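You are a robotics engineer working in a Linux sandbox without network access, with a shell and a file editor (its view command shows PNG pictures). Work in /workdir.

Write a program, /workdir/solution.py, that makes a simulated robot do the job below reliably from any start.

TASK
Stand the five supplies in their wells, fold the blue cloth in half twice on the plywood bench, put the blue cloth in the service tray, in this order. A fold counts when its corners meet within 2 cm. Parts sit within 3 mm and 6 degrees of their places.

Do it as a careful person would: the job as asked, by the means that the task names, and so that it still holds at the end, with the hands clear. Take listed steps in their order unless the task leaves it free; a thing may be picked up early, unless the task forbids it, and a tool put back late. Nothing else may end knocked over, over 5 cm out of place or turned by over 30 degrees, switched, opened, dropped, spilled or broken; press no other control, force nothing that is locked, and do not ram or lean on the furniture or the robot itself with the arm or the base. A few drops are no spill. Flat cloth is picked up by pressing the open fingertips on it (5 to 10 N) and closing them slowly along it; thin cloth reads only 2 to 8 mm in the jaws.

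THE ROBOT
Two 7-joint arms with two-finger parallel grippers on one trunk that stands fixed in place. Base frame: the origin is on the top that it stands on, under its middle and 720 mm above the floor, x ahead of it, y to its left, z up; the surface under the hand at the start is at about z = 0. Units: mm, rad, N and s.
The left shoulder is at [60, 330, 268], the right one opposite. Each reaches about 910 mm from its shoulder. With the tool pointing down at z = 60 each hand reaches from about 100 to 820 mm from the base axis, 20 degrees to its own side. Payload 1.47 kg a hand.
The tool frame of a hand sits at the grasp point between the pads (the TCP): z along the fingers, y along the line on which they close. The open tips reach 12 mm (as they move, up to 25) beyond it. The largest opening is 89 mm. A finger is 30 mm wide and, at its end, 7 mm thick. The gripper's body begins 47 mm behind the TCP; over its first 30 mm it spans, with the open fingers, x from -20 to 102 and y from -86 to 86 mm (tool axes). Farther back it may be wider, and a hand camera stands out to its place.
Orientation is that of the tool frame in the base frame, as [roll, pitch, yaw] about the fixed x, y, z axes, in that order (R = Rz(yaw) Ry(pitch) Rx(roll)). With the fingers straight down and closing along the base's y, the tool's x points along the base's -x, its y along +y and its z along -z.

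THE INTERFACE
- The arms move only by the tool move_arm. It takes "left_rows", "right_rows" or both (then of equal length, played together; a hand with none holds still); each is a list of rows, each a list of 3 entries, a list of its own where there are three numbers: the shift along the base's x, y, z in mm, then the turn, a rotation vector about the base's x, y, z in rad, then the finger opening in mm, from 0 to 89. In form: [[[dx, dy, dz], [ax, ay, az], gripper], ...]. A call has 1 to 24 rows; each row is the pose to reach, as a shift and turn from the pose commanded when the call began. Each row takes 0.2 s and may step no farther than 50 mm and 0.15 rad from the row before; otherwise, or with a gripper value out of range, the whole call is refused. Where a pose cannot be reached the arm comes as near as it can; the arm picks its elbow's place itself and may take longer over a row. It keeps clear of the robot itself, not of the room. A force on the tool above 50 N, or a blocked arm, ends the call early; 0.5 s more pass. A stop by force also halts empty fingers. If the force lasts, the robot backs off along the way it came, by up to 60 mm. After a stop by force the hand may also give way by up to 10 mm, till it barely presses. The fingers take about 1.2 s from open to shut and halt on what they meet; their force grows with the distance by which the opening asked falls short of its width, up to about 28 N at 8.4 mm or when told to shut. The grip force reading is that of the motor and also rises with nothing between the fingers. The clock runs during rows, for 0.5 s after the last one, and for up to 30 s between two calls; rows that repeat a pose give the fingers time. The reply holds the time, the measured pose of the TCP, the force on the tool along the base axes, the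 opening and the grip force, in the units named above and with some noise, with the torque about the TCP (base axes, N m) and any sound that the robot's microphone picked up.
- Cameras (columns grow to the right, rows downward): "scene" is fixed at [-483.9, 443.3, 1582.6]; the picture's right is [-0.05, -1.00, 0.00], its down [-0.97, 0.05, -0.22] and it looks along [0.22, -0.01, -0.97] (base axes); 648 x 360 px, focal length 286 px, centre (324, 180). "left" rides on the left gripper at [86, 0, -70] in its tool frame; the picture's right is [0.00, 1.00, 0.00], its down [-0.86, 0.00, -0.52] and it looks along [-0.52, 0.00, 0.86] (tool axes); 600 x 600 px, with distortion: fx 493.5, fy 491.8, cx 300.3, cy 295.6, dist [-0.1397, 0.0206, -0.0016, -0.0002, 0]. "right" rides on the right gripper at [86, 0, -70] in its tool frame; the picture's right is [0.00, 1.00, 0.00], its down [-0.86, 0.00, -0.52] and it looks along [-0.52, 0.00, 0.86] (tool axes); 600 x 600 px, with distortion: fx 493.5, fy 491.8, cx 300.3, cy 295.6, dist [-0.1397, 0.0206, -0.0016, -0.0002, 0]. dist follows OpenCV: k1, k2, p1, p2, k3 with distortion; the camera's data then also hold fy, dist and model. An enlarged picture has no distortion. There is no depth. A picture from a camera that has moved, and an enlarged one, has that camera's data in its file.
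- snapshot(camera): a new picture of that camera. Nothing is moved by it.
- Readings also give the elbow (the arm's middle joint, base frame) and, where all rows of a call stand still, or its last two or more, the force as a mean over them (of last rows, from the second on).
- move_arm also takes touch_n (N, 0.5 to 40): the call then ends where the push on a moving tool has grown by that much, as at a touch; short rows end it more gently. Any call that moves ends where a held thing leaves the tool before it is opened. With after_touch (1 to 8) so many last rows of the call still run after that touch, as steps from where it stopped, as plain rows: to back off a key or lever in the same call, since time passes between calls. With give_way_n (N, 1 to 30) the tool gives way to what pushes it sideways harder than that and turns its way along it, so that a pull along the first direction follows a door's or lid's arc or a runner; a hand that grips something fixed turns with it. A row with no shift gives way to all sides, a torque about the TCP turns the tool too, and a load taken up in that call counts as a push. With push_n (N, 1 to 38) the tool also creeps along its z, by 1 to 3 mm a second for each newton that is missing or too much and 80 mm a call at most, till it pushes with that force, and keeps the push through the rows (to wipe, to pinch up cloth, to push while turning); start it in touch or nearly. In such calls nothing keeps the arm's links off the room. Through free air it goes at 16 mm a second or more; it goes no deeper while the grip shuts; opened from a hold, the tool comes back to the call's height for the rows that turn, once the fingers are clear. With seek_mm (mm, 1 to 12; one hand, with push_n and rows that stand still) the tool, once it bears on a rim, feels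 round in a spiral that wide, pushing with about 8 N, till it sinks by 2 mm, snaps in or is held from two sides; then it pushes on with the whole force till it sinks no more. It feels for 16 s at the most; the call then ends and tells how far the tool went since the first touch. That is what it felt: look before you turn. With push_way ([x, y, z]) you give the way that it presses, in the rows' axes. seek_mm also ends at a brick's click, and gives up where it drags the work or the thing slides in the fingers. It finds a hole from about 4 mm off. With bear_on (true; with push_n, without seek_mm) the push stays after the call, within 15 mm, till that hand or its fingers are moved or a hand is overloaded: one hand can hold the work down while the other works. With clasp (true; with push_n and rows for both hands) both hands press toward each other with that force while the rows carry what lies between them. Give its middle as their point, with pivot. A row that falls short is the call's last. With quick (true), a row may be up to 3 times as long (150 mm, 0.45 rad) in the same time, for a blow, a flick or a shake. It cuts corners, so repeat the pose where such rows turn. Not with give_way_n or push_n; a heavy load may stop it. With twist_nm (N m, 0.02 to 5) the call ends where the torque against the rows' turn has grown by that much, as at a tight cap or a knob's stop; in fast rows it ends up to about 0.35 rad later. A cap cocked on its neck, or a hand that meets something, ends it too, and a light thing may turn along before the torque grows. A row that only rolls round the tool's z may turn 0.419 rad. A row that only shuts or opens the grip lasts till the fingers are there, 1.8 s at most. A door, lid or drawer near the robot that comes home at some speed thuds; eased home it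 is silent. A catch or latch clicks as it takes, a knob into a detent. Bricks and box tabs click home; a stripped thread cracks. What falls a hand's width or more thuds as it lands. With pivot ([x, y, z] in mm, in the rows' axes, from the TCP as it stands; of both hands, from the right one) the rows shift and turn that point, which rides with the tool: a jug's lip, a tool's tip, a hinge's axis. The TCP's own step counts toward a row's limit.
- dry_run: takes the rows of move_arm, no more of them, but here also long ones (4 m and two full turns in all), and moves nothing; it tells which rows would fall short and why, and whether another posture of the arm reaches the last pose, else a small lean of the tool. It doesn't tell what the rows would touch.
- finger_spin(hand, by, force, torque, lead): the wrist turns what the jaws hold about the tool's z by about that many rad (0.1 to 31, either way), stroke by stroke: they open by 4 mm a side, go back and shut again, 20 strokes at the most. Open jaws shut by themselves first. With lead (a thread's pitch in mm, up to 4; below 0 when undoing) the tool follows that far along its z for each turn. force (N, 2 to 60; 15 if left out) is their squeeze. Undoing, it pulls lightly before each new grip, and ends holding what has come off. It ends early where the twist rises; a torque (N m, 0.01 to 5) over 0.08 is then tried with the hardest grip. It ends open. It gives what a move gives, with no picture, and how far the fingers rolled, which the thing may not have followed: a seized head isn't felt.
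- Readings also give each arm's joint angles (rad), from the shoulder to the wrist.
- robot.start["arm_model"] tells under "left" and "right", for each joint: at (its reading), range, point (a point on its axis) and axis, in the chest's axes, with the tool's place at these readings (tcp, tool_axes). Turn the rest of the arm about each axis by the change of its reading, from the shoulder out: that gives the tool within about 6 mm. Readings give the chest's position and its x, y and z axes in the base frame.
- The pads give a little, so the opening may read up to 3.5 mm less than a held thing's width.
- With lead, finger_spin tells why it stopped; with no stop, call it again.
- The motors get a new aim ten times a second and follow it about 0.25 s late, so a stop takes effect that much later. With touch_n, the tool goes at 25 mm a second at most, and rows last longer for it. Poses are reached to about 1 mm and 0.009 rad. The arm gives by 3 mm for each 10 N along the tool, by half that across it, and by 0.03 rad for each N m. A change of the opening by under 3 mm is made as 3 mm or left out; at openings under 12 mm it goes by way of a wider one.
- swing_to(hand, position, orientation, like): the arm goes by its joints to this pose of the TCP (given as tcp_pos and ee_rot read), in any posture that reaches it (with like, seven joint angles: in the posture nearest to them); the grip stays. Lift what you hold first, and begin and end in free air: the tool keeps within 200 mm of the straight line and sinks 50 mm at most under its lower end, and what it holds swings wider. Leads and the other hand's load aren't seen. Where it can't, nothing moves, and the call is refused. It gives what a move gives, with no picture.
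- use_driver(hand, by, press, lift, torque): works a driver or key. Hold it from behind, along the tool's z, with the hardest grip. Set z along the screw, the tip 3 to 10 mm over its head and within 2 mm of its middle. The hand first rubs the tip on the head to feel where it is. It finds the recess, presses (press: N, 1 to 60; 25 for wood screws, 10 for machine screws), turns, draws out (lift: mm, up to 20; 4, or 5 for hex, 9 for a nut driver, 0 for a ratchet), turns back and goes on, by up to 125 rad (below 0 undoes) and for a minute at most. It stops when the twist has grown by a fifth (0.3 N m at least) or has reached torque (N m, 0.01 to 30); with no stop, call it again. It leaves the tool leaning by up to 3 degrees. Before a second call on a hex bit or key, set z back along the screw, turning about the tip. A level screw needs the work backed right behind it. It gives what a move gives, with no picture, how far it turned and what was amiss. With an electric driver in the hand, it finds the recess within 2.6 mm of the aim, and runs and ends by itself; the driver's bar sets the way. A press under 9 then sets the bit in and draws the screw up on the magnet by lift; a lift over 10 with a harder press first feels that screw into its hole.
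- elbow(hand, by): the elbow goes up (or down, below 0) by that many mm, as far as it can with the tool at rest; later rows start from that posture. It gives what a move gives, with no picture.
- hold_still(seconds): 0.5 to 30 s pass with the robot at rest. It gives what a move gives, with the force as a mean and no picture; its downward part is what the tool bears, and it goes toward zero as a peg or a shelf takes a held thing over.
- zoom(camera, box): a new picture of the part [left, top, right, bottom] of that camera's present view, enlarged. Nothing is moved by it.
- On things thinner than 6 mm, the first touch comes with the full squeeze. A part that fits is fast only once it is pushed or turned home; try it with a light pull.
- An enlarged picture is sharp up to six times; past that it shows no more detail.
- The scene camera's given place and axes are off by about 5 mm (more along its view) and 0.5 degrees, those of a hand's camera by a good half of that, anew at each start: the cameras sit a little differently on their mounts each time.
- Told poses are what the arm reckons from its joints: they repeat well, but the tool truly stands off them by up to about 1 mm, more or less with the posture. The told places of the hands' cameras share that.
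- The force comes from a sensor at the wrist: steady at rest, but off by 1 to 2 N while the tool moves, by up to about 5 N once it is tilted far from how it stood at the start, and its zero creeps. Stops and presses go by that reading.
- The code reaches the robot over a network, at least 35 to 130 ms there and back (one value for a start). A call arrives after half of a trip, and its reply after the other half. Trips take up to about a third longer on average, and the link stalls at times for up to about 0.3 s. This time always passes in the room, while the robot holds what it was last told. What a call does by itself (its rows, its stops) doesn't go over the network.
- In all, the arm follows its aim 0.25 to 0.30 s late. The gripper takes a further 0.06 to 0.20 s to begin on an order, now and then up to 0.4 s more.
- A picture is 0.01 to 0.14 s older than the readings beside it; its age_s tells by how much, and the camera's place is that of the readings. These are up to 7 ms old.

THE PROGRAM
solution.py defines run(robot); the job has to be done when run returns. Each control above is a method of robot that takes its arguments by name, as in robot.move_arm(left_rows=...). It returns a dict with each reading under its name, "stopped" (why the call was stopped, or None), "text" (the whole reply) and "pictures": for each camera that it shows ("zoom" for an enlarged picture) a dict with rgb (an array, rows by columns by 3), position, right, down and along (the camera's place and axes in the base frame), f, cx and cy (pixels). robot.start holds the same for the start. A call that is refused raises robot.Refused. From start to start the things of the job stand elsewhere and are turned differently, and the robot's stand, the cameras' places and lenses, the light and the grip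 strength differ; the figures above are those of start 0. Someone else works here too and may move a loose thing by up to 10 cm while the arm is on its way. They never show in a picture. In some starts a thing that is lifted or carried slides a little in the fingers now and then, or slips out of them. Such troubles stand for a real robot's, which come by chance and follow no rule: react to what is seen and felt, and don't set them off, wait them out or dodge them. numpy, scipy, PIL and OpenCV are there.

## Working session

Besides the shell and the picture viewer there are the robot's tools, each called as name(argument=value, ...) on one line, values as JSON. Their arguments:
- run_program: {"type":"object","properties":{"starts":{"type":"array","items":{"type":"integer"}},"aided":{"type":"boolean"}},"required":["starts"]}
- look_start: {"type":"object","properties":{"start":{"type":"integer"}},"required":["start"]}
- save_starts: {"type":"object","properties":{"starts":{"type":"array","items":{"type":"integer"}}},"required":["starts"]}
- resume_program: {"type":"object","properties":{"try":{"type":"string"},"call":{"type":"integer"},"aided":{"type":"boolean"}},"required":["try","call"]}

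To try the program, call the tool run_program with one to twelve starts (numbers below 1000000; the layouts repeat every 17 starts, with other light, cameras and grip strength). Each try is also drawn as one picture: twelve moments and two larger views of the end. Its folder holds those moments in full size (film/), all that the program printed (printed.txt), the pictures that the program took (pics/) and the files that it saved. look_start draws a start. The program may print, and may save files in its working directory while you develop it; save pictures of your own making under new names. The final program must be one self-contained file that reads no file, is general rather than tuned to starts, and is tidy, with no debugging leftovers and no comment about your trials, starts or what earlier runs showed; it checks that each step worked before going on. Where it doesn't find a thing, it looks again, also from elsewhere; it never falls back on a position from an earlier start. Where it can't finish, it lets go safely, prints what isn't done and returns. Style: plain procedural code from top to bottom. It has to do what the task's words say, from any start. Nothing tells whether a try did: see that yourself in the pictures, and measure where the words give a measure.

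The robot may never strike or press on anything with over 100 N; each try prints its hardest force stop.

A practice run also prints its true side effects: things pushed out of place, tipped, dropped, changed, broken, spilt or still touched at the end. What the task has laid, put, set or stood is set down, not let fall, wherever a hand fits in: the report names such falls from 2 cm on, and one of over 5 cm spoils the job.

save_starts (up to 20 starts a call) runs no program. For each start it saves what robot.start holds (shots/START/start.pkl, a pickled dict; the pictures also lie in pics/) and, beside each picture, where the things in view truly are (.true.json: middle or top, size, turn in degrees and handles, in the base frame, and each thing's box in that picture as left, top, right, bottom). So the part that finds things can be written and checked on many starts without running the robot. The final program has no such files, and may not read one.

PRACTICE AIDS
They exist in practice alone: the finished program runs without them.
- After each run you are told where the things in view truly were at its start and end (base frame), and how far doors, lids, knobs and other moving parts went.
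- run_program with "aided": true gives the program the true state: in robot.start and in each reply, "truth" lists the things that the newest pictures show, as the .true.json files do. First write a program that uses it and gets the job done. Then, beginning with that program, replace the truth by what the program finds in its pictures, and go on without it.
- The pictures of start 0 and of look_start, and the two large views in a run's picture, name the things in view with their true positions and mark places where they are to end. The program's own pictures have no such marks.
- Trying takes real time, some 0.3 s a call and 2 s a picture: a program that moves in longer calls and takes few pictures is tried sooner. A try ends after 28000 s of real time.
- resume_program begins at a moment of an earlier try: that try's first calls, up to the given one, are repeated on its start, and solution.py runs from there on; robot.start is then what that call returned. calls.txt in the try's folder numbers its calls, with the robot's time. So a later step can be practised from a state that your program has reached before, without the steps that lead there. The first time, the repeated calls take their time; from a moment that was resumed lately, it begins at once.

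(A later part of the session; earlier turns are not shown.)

```bash
cd /workdir; ls; ls src dev; python3 dev/errs.py $(ls runs | grep ^094); grep "note CAN" runs/094*/log.txt | head -30
```

```text
build.sh
dev
pics
runs
shots
solution.py
src
start0
summ.py
dev:
begin.py
brief.sh
crop.py
data.py
dig.sh
errs.py
exp.py
exp_cloth.py
exp_common.py
exp_d1.py
exp_e1.py
exp_e10.py
exp_e11.py
exp_e12.py
exp_e2.py
exp_e3.py
exp_e4.py
exp_e5.py
exp_e6.py
exp_e7.py
exp_e8.py
exp_e9.py
exp_f1.py
exp_f2.py
exp_h1.py
exp_iron.py
exp_m1.py
exp_n1.py
exp_n2.py
exp_n3.py
exp_n4.py
exp_n5.py
exp_p1.py
exp_park.py
exp_q1.py
exp_roll.py
exp_s1.py
exp_supplies.py
exp_views.py
go.sh
grid.py
k.py
kin.py
last.sh
lib.py
mont.py
old
p0.py
raw.py
seq.py
sh.sh
show.sh
t_survey.py
zoomc.py

src:
0_debug.py
1_motion.py
2_tray.py
3_see_supplies.py
4_supplies.py
5_see_cloth.py
6_cloth.py
7_fold.py
9_main.py
094   51
    415 strip  L(  3,-16, -2) R( 16, -6, -8)  19  [334 169 340 164.] [13,2,0,1] 5623
    453 square TL(-23, 13,  1) BL( -6, 13,  1) BR(  6,-13, 15) TR( 19, -9, 20) max  52 flat  48  [205 170 165 178.] [33,18,5,3] 296
094   52
094   53
    189 strip  L( 13,  1, 11) R(  0, -9,  3)  17  [337 162 341 164.] [2,1,1,1] 56225
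    230 square TL(109,-110, 10) BL(115,-121,  1) BR(-115,121,  1) TR(-118,114,  4) max 333 flat 333  [310 165 296 167.] [1,1,1,0] 50700
094   55
    376 strip  L( 11,-10,  3) R(  0,-39, -4)  39  [333 167 343 178.] [1,1,1,1] 58396
    414 square TL( 11,-31,  1) BL( 21,-17,  1) BR(-21, 17,  8) TR(-40, -0,  3) max  63 flat  63  [196 178 167 215.] [40,9,3,3] 3372
094   57
    169 strip  L( 10, -5, -1) R(  3,-15,  1)  15  [340 166 340 167.] [7,0,1,3] 56640
    228 square TL( -5,-16,  1) BL(-22, 11,  1) BR( 22,-11,  3) TR( 37,-33,  1) max  74 flat  74  [202 210 167 165.] [5,41,1,9] 3189
    548 strip  L(  5, -7,  2) R( -2,-19, -1)  19  [333 166 338 165.] [0,3,10,1] 5599
094   58
    191 strip  L( 26,-22, 23) R( -6, -7, 12)  41  [330 163 340 163.] [1,2,1,3] 55582
    276 square TL( 70,-104, 23) BL(108,-114,  2) BR(-108,114,  2) TR(-106,102, 16) max 314 flat 314  [286 166 249 173.] [1,0,2,15] 4586
094   59
    213 strip  L( 15,  0,  5) R( -2, -2,  7)  16  [335 165 338 163.] [2,1,1,2] 55852
    254 square TL(-12, -7,  1) BL( -9,  6,  4) BR(  9, -6,  1) TR( 13,-12,  8) max  28 flat  28  [171 181 170 168.] [5,13,6,3] 2918
094   60
    212 strip  L( 10,-10,  2) R(  6,-16,  1)  17  [339 168 341 168.] [7,3,1,0] 56804
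    250 square TL( -9, -9,  1) BL( -6,  4,  4) BR(  6, -4,  4) TR(  2, -8,  7) max  16 flat  16  [182 180 169 170.] [12,6,13,1] 299
094   61
094   63
    170 strip  L( 11, -7, 20) R( -3, -1,  2)  24  [336 167 341 163.] [1,2,2,1] 56433
    206 square TL(  4,-10,  1) BL( -2,  1,  3) BR(  2, -1,  4) TR( 10,-10,  4) max  16 flat  16  [172 177 170 172.] [1,8,4,2] 29472
    438 strip  L( -2,-22, -1) R(-32,-51, -3)  60  [337 172 337 174.] [2,2,2,0] 59896
    475 square TL(-14,-17,  1) BL(  1, -1,  1) BR( -1,  1, 15) TR(-35,-17,  6) max  40 flat  40  [177 177 182 169.] [1,1,16,1] 3047
    491 ready  TL(-12,-19,  1) BL(  2, -1,  1) BR( -2,  1, 15) TR(-35,-21,  6) max  42 flat  42
    518 tray   TL(-11,-16,  5) BL(  2,  3,  5) BR( -2, -3, 21) TR(-34,-25, 11) max  45 flat  45
094   64
    180 strip  L( 15,  0,  4) R( -3, -6, 16)  17  [336 162 340 166.] [4,0,2,1] 56390
    245 square TL( 13,-27,  1) BL(  0, -0,  1) BR( -0,  0,  3) TR( 22,-26, 10) max  35 flat  34  [197 170 169 177.] [23,8,2,3] 3068
    512 strip  L( 14,-12,  4) R(  2,-32,  7)  33  [336 165 340 183.] [3,2,3,2] 58022
    553 square TL( 26,-37,  2) BL(-23, 19,  3) BR( 23,-19,  3) TR( 13,-35, 12) max  75 flat  75  [165 231 176 177.] [18,45,17,6] 30
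094   66
    206 strip  L( 13, -1,  5) R( -5, -8, 13)  16  [338 163 339 164.] [5,1,1,2] 56301
    244 square TL(-18, -6,  1) BL(-14,  8,  1) BR( 14, -8,  1) TR( 18,-15,  3) max  40 flat  40  [178 183 166 174.] [9,17,6,4] 2965
runs/094_start51/log.txt:   note CAN left (23, 'contact spray can', [557.0, 42.0, 62.0])
runs/094_start51/log.txt:   note CAN left (34, 'contact spray can', [557.0, 56.0, 74.0])
runs/094_start51/log.txt:   note CAN left (23, 'contact spray can', [557.0, 42.0, 62.0])
runs/094_start51/log.txt:   note CAN left (32, 'contact spray can', [557.0, 55.0, 30.0])
runs/094_start51/log.txt:   note CAN left (42, 'contact spray can', [574.0, 71.0, 31.0])
runs/094_start51/log.txt:   note CAN left (42, 'contact spray can', [574.0, 70.0, 31.0])
runs/094_start51/log.txt:   note CAN left (38, 'contact spray can', [555.0, 149.0, 127.0])
runs/094_start53/log.txt:   note CAN left (42, 'contact spray can', [535.0, 58.0, 29.0])
runs/094_start53/log.txt:   note CAN left (42, 'contact spray can', [535.0, 57.0, 29.0])
runs/094_start55/log.txt:   note CAN left (24, 'contact spray can', [557.0, 42.0, 62.0])
runs/094_start55/log.txt:   note CAN left (32, 'contact spray can', [556.0, 58.0, 30.0])
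runs/094_start55/log.txt:   note CAN left (41, 'contact spray can', [563.0, 149.0, 125.0])
runs/094_start57/log.txt:   note CAN left (44, 'contact spray can', [574.0, 73.0, 31.0])
runs/094_start57/log.txt:   note CAN left (44, 'contact spray can', [572.0, 72.0, 30.0])
runs/094_start57/log.txt:   note CAN right (40, 'contact spray can', [614.0, 87.0, 50.0])
runs/094_start57/log.txt:   note CAN right (40, 'contact spray can', [614.0, 86.0, 31.0])
runs/094_start57/log.txt:   note CAN right (41, 'contact spray can', [615.0, 88.0, 26.0])
runs/094_start57/log.txt:   note CAN right (42, 'contact spray can', [615.0, 89.0, 40.0])
runs/094_start57/log.txt:   note CAN right (43, 'contact spray can', [614.0, 87.0, 79.0])
runs/094_start57/log.txt:   note CAN left (24, 'contact spray can', [557.0, 43.0, 62.0])
runs/094_start57/log.txt:   note CAN left (36, 'contact spray can', [557.0, 58.0, 74.0])
runs/094_start57/log.txt:   note CAN left (24, 'contact spray can', [557.0, 43.0, 62.0])
runs/094_start57/log.txt:   note CAN left (31, 'contact spray can', [557.0, 59.0, 30.0])
runs/094_start59/log.txt:   note CAN left (37, 'contact spray can', [568.0, 52.0, 66.0])
runs/094_start59/log.txt:   note CAN left (38, 'contact spray can', [568.0, 68.0, 35.0])
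runs/094_start59/log.txt:   note CAN left (43, 'contact spray can', [567.0, 150.0, 127.0])
runs/094_start60/log.txt:   note CAN left (41, 'contact spray can', [571.0, 56.0, 67.0])
runs/094_start60/log.txt:   note CAN left (41, 'contact spray can', [571.0, 56.0, 67.0])
runs/094_start60/log.txt:   note CAN left (41, 'contact spray can', [572.0, 70.0, 35.0])
runs/094_start60/log.txt:   note CAN left (39, 'contact spray can', [556.0, 152.0, 125.0])
```

```bash
cd /workdir; cat src/6_cloth.py
```

```text
# ---------------------------------------------------------------- spreading the cloth

# What the jaws read at the least with a firm hold on the cloth, and with a hold on two layers.
FIRM, TWO_LAYERS = 1.75, 3.4


def pinch_pose(hand, at, ridge, width):
    """Open fingertips on the bench at a place, set to raise a ridge along a direction."""
    toward = unit(ridge) * np.sign(ridge @ (at - shoulder(hand)))
    p = leaning(hand, (*at, 0), [0, 0, tip_length(width)], heading(ridge), toward, 0, width)
    return shifted(p, toward * min(13, 60 * size(p[3:5])), -tip_height(p))


def press(paths, push):
    """Goes through poses while pressing down; a hair's shift from row to row keeps each of them at its time."""
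    move({hand: [shifted(p, U * 0.03 * k) for k, p in enumerate(path)] for hand, path in paths.items()}, push_n=push, push_way=[0, 0, -1])


def press_down(poses, push):
    """Sets the fingertips down and waits till they press."""
    move({hand: [shifted(p, up=45), shifted(p, up=7)] for hand, p in poses.items()}, step=30)
    press({hand: [pose(hand)] * 9 for hand in poses}, push)


def closing(width):
    return [*np.arange(width, 12, -3.5), *[0] * 6]


def note_hold(hand):
    S['hold'][hand] = np.array([-np.clip(axes(pose(hand))[2, 0] * 40, -12, 12), 0, 22])


def holds_cloth(hand):
    return S['grip'][hand] == 0 and opening(hand) > 1.1


def held_at(hand):
    p = pose(hand)
    return p[:3] + axes(p) @ S['hold'][hand]


def carrying(hand, at, z, yaw, least=0, toward=None):
    """The pose that has the pinched cloth at a place; the right wrist stays far enough out to keep its elbow off the wall."""
    inward = shoulder(hand) - at
    if hand == 'right' and size(inward) < 410:
        toward, least = inward, np.arcsin(min((410 - size(inward)) / 270, 0.7)) / DEG
    return leaning(hand, (*at, z), S['hold'][hand], yaw, toward, least)


def move_pairs(pairs, step=38):
    return move({hand: [pair[hand] for pair in pairs] for hand in HANDS}, step=step) and all(map(holds_cloth, HANDS))


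def let_go(hand, outward=np.zeros(2)):
    """Lowers what the hand has pinched, and opens while drawing off, so that neither finger drags the cloth."""
    p = shifted(pose(hand), up=min(0, 4 - tip_height(pose(hand))))
    steps = [(0, 0, 0), (14, 6, 0), (22, 10, 0), (32, 15, 0), (32, 15, 3), (32, 17, 15), (32, 19, 40), (32, 19, 110)]
    rows = [shifted(p, outward * by, up, width) for width, by, up in steps]
    if not move({hand: [shifted(p, up=max(0, 2 - tip_height(p))) for p in rows]}):
        move({hand: [shifted(pose(hand), grip=32), rows[-1]]})


def pinch(hand, p, push):
    """Presses the open fingertips on the cloth, closes them along it and lifts it a little."""
    travel(hand, shifted(p, up=110))
    press_down({hand: p}, push)
    press({hand: [shifted(pose(hand), grip=width) for width in closing(p[6])]}, push)
    note_hold(hand)
    move({hand: [shifted(pose(hand), up=14)] * 2})
    note('   note pinched', hand, p[6], opening(hand))  #DBG


def pinch_at(hand, at, along, width, push):
    """Pinches up a ridge at a place, as nearly along a direction as the reach allows; False if the hold isn't firm."""
    outward = unit(at - shoulder(hand))
    for share in (0, 0.2, 0.5, 1, 3):
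        ridge = unit(along + outward * np.sign(outward @ along) * share) * (1 if hand == 'right' else -1)
        p = pinch_pose(hand, at, ridge, width)
        if size(p[3:5]) < 42 * DEG:
            break
    pinch(hand, p, push)
    if opening(hand) < FIRM:
        let_go(hand)
    return holds_cloth(hand)


def take_tip(hand, tip, depth=30):
    place, inward, _ = tip
    return any(pinch_at(hand, place + inward * (depth + more), inward, 36, push) for more, push in ((0, 8), (8, 12), (14, 10)))


def take_top_layer(tip):
    """Takes only the uppermost layer near a square tip, by narrow pinches of the right hand beside its edges."""
    place, inward, _ = tip
    for side, distance, width in ((-1, 62, 20), (1, 62, 20), (0, 30, 20), (-1, 100, 24), (1, 100, 18)):
        if holds_cloth('right'):
            let_go('right')
        along = way(heading(inward) - side * 45 * DEG)
        if pinch_at('right', place + along * distance + across(along) * side * 21, along, width, 12) and opening('right') < TWO_LAYERS:
            break
    return holds_cloth('right')


def raise_elbow():
    """Brings the right elbow back up where it has sunk toward the left arm."""
    p, elbow = pose('right'), S['frame'].T @ S['reply']['right_elbow']
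    wrist = p[:2] - 247 * axes(p)[:2, 2]
    note('   note elbow', elbow, round((elbow[:2] - shoulder('right')) @ across(unit(wrist - shoulder('right')))))  #DBG
    if (elbow[:2] - shoulder('right')) @ across(unit(wrist - shoulder('right'))) > 70:
        S['reply'] = S['robot'].elbow(hand='right', by=200)
        log(S['reply'], ['right'], 'elbow'); note('   note elbow now', S['frame'].T @ S['reply']['right_elbow'])  #DBG


def put_aside():
    """Lays down in the middle of the free bench what the hands still hold, and opens them."""
    holder = max(HANDS, key=holds_cloth)
    for hand in HANDS:
        if S['grip'][hand] == 0 and not (hand == holder and holds_cloth(hand)):
            p = shifted(pose(hand), grip=36)
            move({hand: [p, raised(p, 200)]})
            park(hand)
    if holds_cloth(holder):
        spot = np.array([S['tray'][0], S['edge']]) + ((210, -130) if holder == 'left' else (300, -180))
        yaw = pose(holder)[5]
        move({holder: [carrying(holder, held_at(holder)[:2], 380, yaw), carrying(holder, spot + U * 50, 380, np.pi), carrying(holder, spot, 20, np.pi)]})
        let_go(holder)


def park(hand):
    travel(hand, make_pose(hand, (150, 390, 330) if hand == 'left' else (720, -200, 330), np.pi, (12 * DEG, 0), 36))


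def drag_out():
    """Hangs the held cloth over the front edge and drags it onto the bench; gives its trailing corner, or None."""
    start, along = np.array([max(S['tray'][0] + 155, 490), S['edge'] + 45]), way(-80 * DEG)
    here, yaw = held_at('right')[:2], pose('right')[5]
    move({'right': [carrying('right', here, 200, yaw), carrying('right', (here + start) / 2, 430, yaw)]})
    if opening('right') < FIRM:
        return None
    move({'right': [carrying('right', start, z, np.pi) for z in (480, 250, 70)] + [carrying('right', start + along * 380, 60, np.pi)]})
    target = start + along * 110
    for drawn in range(428, 580, 48):
        move({'right': [carrying('right', start + along * drawn, 45, np.pi)]})
        outline = see_cloth('left', (*(target - U * 50), 300), target, 'trail')
        if outline is not None and outline[:, 1].max() < S['edge'] - 8:
            raise_elbow()
            return min(tips_of(outline), key=lambda tip: tip[0] @ along + 100 * tip[2], default=None)
    return None


def lay_out_wide(first):
    """Lifts the cloth with both hands and drags it down flat; the right hand lets go.

    Held across, it is laid forward as a triangle; held by one edge, it is drawn back over the bench's front edge.
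    False if a hand loses it or can't go on."""
    tray_u, edge, start = S['tray'][0], S['edge'], held_at('left')[:2]
    line, yaws = held_at('right')[:2] - start, np.array([pose(hand)[5] for hand in HANDS])
    span = size(line) + (np.clip(400 - size(line), 0, 15) if first else -2)
    middle = np.array([tray_u + 165, edge - 130])

    def pair(left, z, angle, yaws=(np.pi, np.pi)):
        return {'left': carrying('left', left, z, yaws[0], 14), 'right': carrying('right', left + way(angle) * span, z, yaws[1])}
    if not move_pairs([pair(start + (middle - start) * s, z, heading(line) * (1 - s) - 25 * DEG * s, yaws + (np.pi - yaws) * s)
                       for s, z in ((0, 100), (0.33, 230), (0.66, 330), (1, 380))], 45):
        return False
    note('   note span', round(size(line)), round(span), opening('left'), opening('right'))  #DBG
    raise_elbow()
    if first or span > 335:
        end, ahead, ends = np.array([max(tray_u + 190, 510), edge - 25]), way(68 * DEG), (158 * DEG, 158 * DEG)
        laid = move_pairs([pair(end - ahead * s, z, -22 * DEG, ends) for s, z in ((350, 310), (345, 275), (220, 205), (60, 45), (0, 8))])
    else:
        ahead, ends = -V, (215 * DEG, 145 * DEG)
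        laid = (move_pairs([pair(np.array([tray_u + min(190, 485 - span), edge + 40]), z, 0) for z in (380, 200, 55)], 45)
                and move_pairs([pair(S['work'] + [205, -back], z, 0, ends) for back, z in ((140, 50), (320, 45), (305, 8))]))
    if laid:
        let_go('right', ahead)
    return laid


def next_tip(outline):
    """The tip that is most likely the next corner, anticlockwise, after the one in the left hand."""
    hold = held_at('left')[:2]
    tips = [tip for tip in tips_of(outline) if size(tip[0] - hold) > 200 and 330 < size(tip[0] - shoulder('right')) < 850]
    ring = [tip for tip in tips if 262 < size(tip[0] - hold) < 340]
    next_ones = [tip for tip in ring if across(tip[0] - hold) @ (outline.mean(0) - hold) > 0]
    return min(next_ones or ring or tips, key=lambda tip: tip[2], default=None)


def view_of_bench(tag='bench'):
    return look_at_cloth(S['tray'] + [365, 55], 590, tag)


def handy_tips(outline):
    return sorted(tips_of(outline), key=lambda tip: not 400 < size(tip[0] - shoulder('right')) < 760)


def tumble(tip):
    """Lifts the cloth by one layer and lays it in a loose heap, so that no layers lie together any more."""
    if take_top_layer(tip):
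        put_aside()


def shake_out(outline):
    """Finds a corner of the cloth by dragging it, then the next one by laying it out, and spreads it by these two."""
    corner = drag_out() if any(take_tip('right', tip) for tip in handy_tips(outline)[:2]) else None
    if corner is not None and take_tip('left', corner):
        for lay in range(3):
            if not lay_out_wide(lay == 0):
                break
            outline = view_of_bench('wide')
            tip = None if outline is None or lay == 2 or lies_spread(outline) else next_tip(outline)
            if tip is None or not take_tip('right', tip, 38) or opening('right') > TWO_LAYERS and not take_top_layer(tip):
                return let_go('left')
    put_aside()


def smooth_corner(corner, inward):
    """Strokes a corner that stands up outward with the shut fingers, and presses it flat."""
    yaw = heading(across(inward) * -np.sign(across(inward)[0]))

    def at(inside, z):
        p = leaning('right', (*(corner + inward * inside), 0), [0, 0, tip_length(0)], yaw, grip=0)
        return shifted(p, up=z - tip_height(p))
    travel('right', at(65, 80))
    move({'right': [at(65, 5), at(12, 4.5)]}, step=10)
    press({'right': [pose('right')] * 7}, 8)
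    move({'right': [shifted(pose('right'), up=60)]})
```

```bash
cd /workdir; cat src/7_fold.py; cat dev/exp_cloth.py
```

```text
# ---------------------------------------------------------------- folding the cloth

# The way of the held edge onto the far one: distance before it, height, degrees that the fingers point forward.
LANDING = ((90, 93, 22), (55, 58, 20), (20, 28, 15), (-10, 12, 5), (-10, 7, 0))


def holding(hand, at, z, angle, lean, roll):
    """The pose that has a held edge at a place, leaning along it and rolled about it; it leans further outward if its reach needs that."""
    outward = unit(at - shoulder(hand)) @ np.array([way(angle), across(way(angle))]).T
    for extra in np.arange(70) * DEG:
        turns = [-lean - outward[0] * extra, roll + outward[1] * extra, angle]
        R = Rot.from_euler('yxz', turns).as_matrix() @ axes([0, 0, 0, 0, 0, np.pi])
        p = pose_with(hand, [*at, z] - R @ S['hold'][hand], R)
        p[2] += max(0, 2 - tip_height(p))
        if in_reach(hand, p):
            break
    return p


def about_finger(p, side, width, roll=0.):
    """The pose with another opening, and rolled toward the other finger, that keeps the fingertip on one side where it is."""
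    sign = np.sign(axes(p)[:2, 1] @ side)
    tip = p[:3] + axes(p) @ [0, sign * max(p[6], 5) / 2, tip_length(p[6])]
    R = Rot.from_rotvec(axes(p)[:, 0] * -sign * roll).as_matrix() @ axes(p)
    lean, yaw = lean_and_yaw(R)
    at = tip - R @ [0, sign * max(width, 5) / 2, tip_length(width)]
    return np.array([*at, *lean, p[5] + (yaw - p[5] + np.pi) % (2 * np.pi) - np.pi, width])


def scoop_pose(hand, at, along, least, width):
    """Open fingers across an edge, leaning along it, with their lowest corners on the bench at a place."""
    for lean in np.arange(least, 46, 2) * DEG:
        p = make_pose(hand, (*at, 0), heading(-along), along * lean, width)
        p[:3] -= axes(p) @ [-np.clip(60 * lean, -13, 13), 0, tip_length(width)]
        p[2] -= tip_height(p)
        if in_reach(hand, p):
            break
    return p


def lies_bare(hand, at, inward):
    """Whether the hand's camera sees no cloth on the bench just inside a place on the former edge."""
    s, d = np.meshgrid(np.arange(-8, 9), np.arange(9, 21))
    points = at + s[..., None] * across(inward) + d[..., None] * inward
    picture = take_picture(hand)
    share = np.mean(blueness_of(colours_at(picture, np.dstack([points, np.ones(s.shape)]))) > 0.1)
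    note('   note bare', hand, round(share, 2), opening(hand)); true_corners('bare')  #DBG
    keep_marked('bare_' + hand, picture, np.dstack([points, np.ones(s.shape)])[[0, 0, -1, -1], [0, -1, -1, 0]])  #DBG
    return share < 0.4


def open_out(hands, inward, width=38):
    """Lets go of a held edge: the outer fingers move off it, then the hands rise."""
    move({hand: [about_finger(pose(hand), inward, min(w, width)) for w in (12, 20, 28, 38, 38)] for hand in hands})
    move({hand: [shifted(pose(hand), up=z) for z in (10, 45)] + [backed_off(shifted(pose(hand), up=45), 50)] for hand in hands})


def scoop(poses, inward, roll):
    """Presses the inner fingers on the cloth and sweeps its edge up to them with the outer ones, which a roll brings down to the bench."""
    for hand in reversed(poses):
        travel(hand, backed_off(shifted(poses[hand], up=60), 60))
    press_down({hand: about_finger(p, inward, p[6], roll * DEG) for hand, p in poses.items()}, 7)
    press({hand: [about_finger(pose(hand), inward, width) for width in closing(p[6])] for hand, p in poses.items()}, 7)
    for hand in poses:
        note_hold(hand)


def take_edge(a, b, grips, depth, roll):
    """Scoops up all layers of the edge from corner a to corner b; a grip is a distance from its middle and a least lean along it."""
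    along, middle = unit(b - a), (a + b) / 2
    inward, width = -across(along), depth + 5
    places = {hand: middle + along * offset for hand, (offset, _) in grips.items()}
    poses = {hand: scoop_pose(hand, places[hand] + inward * (depth - width / 2), along, least, width) for hand, (_, least) in grips.items()}
    scoop(poses, inward, roll)
    S['edge grips'] = {hand: ((held_at(hand)[:2] - middle) @ along + np.sign(grips[hand][0]), p[3:5] @ along) for hand, p in poses.items()}
    S['held depth'] = np.mean([(held_at(hand)[:2] - middle) @ inward for hand in poses])
    move({hand: [shifted(pose(hand), inward * by, up) for by, up in ((0, 14), (12, 34))] for hand in poses})
    if all([lies_bare(hand, places[hand], inward) and holds_cloth(hand) for hand in poses]):
        return True
    carry_edge([(middle + inward * (S['held depth'] - 2), 6, 0)], heading(along))
    open_out(HANDS, inward)
    return False


def carry_edge(stops, angle=0., step=40):
    """Takes the held edge through stops (place of the hold's middle, height, degrees that the fingers point outward); False if a hand has lost it."""
    along = way(angle)
    move({hand: [holding(hand, middle + along * offset, z, angle, lean, roll * DEG) for middle, z, roll in stops]
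          for hand, (offset, lean) in S['edge grips'].items()}, step=step)
    return all(map(holds_cloth, S['edge grips']))


def land_edge(a, b):
    """Lays the held edge forward on the one from corner a to corner b, and lets go."""
    ahead = across(unit(b - a))
    goal = (a + b) / 2 - ahead * S['held depth']
    carry_edge([(goal - ahead * back, z, roll) for back, z, roll in LANDING], heading(b - a), 14)
    take_picture('scene'); true_corners('placed')  #DBG
    open_out(HANDS, -ahead)


def fold_forward(middle, allowed):
    """Hangs the held cloth over the bench's front edge, drags it back onto the bench and lays the held edge on the far one.

    Where more than is allowed is missing of a far corner, the cloth is laid down unfolded."""
    origin = np.array([S['work'][0] + 155 + SIDE / 2, S['edge']])
    seen = [None]
    if (carry_edge([(middle - V * 96, 220, 0), (origin - V * 100, 340, 0)])
            and carry_edge([(origin + V * v, z, 0) for v, z in ((32, 340), (32, 55), (-200, 55), (-297, 135))])
            and carry_edge([(origin - V * 228, 135, 22)], step=30)):
        seen = [corner_ahead(hand, V) for hand in HANDS]
    if None not in seen:
        (a, gap_a), (b, gap_b) = seen
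        if max(gap_a, gap_b, 2 * abs(size(b - a) - 333)) < allowed:
            land_edge(a + [2, -2], b + [2, -6])
            return True
    carry_edge([(origin + [u, v], z, 0) for u, v, z in ((10, -297, 135), (25, -292, 60), (25, -280, 7))], step=25)
    open_out(HANDS, V)
    return False


def rectangle_at(centre, height, width, depth, tag):
    """Looks down at the folded cloth; gives its corners if it has about a width and a depth, else None."""
    park('left')
    outline = look_at_cloth(centre, height, tag)
    if outline is None:
        return None
    corners = corners_of(outline)
    note('   note sides', tag, sides_of(corners).round(), [round(gap_at(outline, c)) for c in corners], round(area_of(outline)))  #DBG
    return corners if np.all(abs(sides_of(corners) - [width, depth, width, depth]) < 30) else None


def fold_first():
    """Spreads the cloth and folds it in half; gives the corners of the strip, or None."""
    shakes = smoothings = scoops = turns = shaken = 0
    while shakes < 9 and scoops < 9:
        park('left')
        outline = view_of_bench()
        if outline is None:
            return None
        if 'edge' not in S:
            S['edge'] = front_edge()
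            S['work'] = np.array([max(S['tray'][0], 345), min(S['edge'], 368)])
        if not lies_spread(outline):
            if shaken:
                tumble(min(handy_tips(outline)[:3], key=lambda tip: abs(tip[2] - 0.25)))
            else:
                shake_out(outline)
            shakes, smoothings, shaken = shakes + 1, 0, not shaken
            continue
        corners = corners_of(outline)
        b, a = corners[:2]
        bent = [corner for corner in (a, b) if gap_at(outline, corner) > 12]
        if bent and smoothings < 1:
            for corner in bent:
                smooth_corner(corner, unit(unit(a + b - 2 * corner) - across(unit(b - a))))
            smoothings += 1
            continue
        depth, roll = ((28, 1.2), (34, 1.5), (40, 1.0))[(scoops - turns) % 3]
        scoops += 1
        if take_edge(a, b, {'left': (38 - size(b - a) / 2, 8), 'right': (size(b - a) / 2 - 40, 0)}, depth, roll):
            if fold_forward((a + b) / 2, 14 + 4 * turns):
                return rectangle_at(np.array([S['work'][0] + 323, S['edge'] - 150]), 420, SIDE, SIDE / 2, 'strip')
            turns, smoothings = turns + 1, 0
    return None


def carry_corner(stops, step=20):
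    """Takes the right hand's pinch through stops (place, height, degrees of its heading and of its lean); False if it is lost."""
    move({'right': [holding('right', at, z, angle * DEG, lean * DEG, 0) for at, z, angle, lean in stops]}, step=step)
    take_picture('scene'); true_corners('way')  #DBG
    return holds_cloth('right')


def fold_second(corners):
    """Lifts the strip by the middle of its fold, so that its halves hang together, and drags it over the front edge onto the bench."""
    a, b = corners[2:]
    ahead = across(unit(b - a))
    for inside, width, push in P['napkin']:
        p = pinch_pose('right', (a + b) / 2 + ahead * inside, -ahead, width)
        travel('right', shifted(p, up=110))
        press_down({'right': p}, push)
        press({'right': [shifted(pose('right'), grip=w) for w in closing(width)]}, push)
        note('   note pinched napkin', inside, width, opening('right'))  #DBG
        if opening('right') > TWO_LAYERS + 0.1:
            break
        press({'right': [shifted(pose('right'), grip=w) for w in [*np.arange(12, width, 3.5), width, width]]}, push)
        move({'right': [shifted(pose('right'), up=60)]})
    note_hold('right')
    at, hang = held_at('right')[:2], np.array([S['tray'][0] + 270, S['edge'] + 35])
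    if (holds_cloth('right') and carry_corner([(at + V * v, z, 90, lean) for v, z, lean in ((0, 16, 0), (10, 60, 0), (30, 130, -10), (55, 200, -25), (70, 260, -35))])
            and carry_corner([(hang, 260, 175, -35), (hang, 50, 175, -35)], 30)):
        carry_corner([(hang - V * 120, 45, 160, -20), (hang - V * 275, 30, 135, 0), (hang - V * 286, 7, 135, 0)])
    open_out(['right'], U + V)
    return hang - V * 185


def square_at(centre, tag):
    """Looks down at the folded square; gives its corners, the closed one first, or None."""
    corners = rectangle_at(centre, 330, SIDE / 2, SIDE / 2, tag)
    if corners is not None and tag == 'square':  #DBG
        free = corners[np.argmax(corners @ S['diagonal'])]  #DBG
        see_cloth('right', (*(free - S['diagonal'] * 25), 180), free - S['diagonal'] * 25, 'near')  #DBG
    return None if corners is None else np.roll(corners, -np.argmin(corners @ S['diagonal']), 0)


def slide(corners, goal, diagonal):
    """Presses on the square with open fingers, slides it to a place and turns its diagonal into a direction."""
    middle, turn = corners.mean(0), heading(diagonal) - heading(corners[2] - corners[0])
    p = make_pose('right', (*middle, 14), 225 * DEG - turn / 2, (0, 0), 89)
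    travel('right', shifted(p, up=90))
    press_down({'right': p}, 4)
    p, rows = pose('right'), int(np.clip(size(goal - middle) / 8, 12, 24))
    press({'right': [p + np.array([*(goal - middle), 0, 0, 0, turn, 0]) * k / rows for k in range(1, rows + 1)]}, 4)
    move({'right': [shifted(pose('right'), up=60)]})
    S['diagonal'] = diagonal


def stow(corners):
    """Lines the square up with the tray and draws it in by its closed corner; False if that fails."""
    end, line = compartment() - [70, 68], way(28 * DEG)
    angle, start = heading(across(line)) / DEG, end + line * 380
    for depth, roll in ((34, 6), (40, 7), (30, 8)):
        slide(corners, start, line)
        corners = square_at(start - [20, 40], 'ready')
        if corners is None:
            break
        inward = unit(corners[2] - corners[0])
        scoop({'right': scoop_pose('right', corners[0] + inward * (depth / 2 - 2), across(inward), 0, depth + 4)}, inward, roll)
        at = held_at('right')[:2]
        note('   note corner', opening('right'))  #DBG
        if carry_corner([(at, 25, angle, 0), (at - line * 10, 55, angle, 0)], 16):
            carry_corner([(end + line * back, z, angle, 0) for back, z in ((190, 65), (130, 65), (60, 45), (10, 22), (0, FLOOR_Z + 7))], 16)
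            open_out(['right'], line, 20)
            travel('right', camera_pose('right', np.array([*(compartment() + [60, 80]), 340]), [*compartment(), 0], np.pi))
            keep_marked('tray', take_picture('right'), [[0, 0, 0]]); true_corners('tray')  #DBG
            return True
        open_out(['right'], line)
    return False

def run(robot):
    begin(robot, P['cap'])
    try:
        true_calibration()
        pick = int(robot.start['right_tcp_pos'][0] * 10 + S['camera error']['right'][0] * 1e4) % 2
        for cycle in range(P['cycles']):
            P['napkin'] = P['variants'][(pick + cycle) % 2]
            corners = fold_first()
            if corners is None:
                print('no strip'); outline = view_of_bench(); tumble(max(tips_of(outline)[:4], key=lambda t: t[0] @ [1, 1])); continue
            S['diagonal'] = V
            corners = square_at(fold_second(corners), 'square')
            if corners is not None and cycle == P['cycles'] - 1:
                print('stowed', stow(corners))
            elif cycle < P['cycles'] - 1:
                outline = view_of_bench(); tumble(max(tips_of(outline), key=lambda t: t[0][1]))
    except Late:
        print('late')
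```

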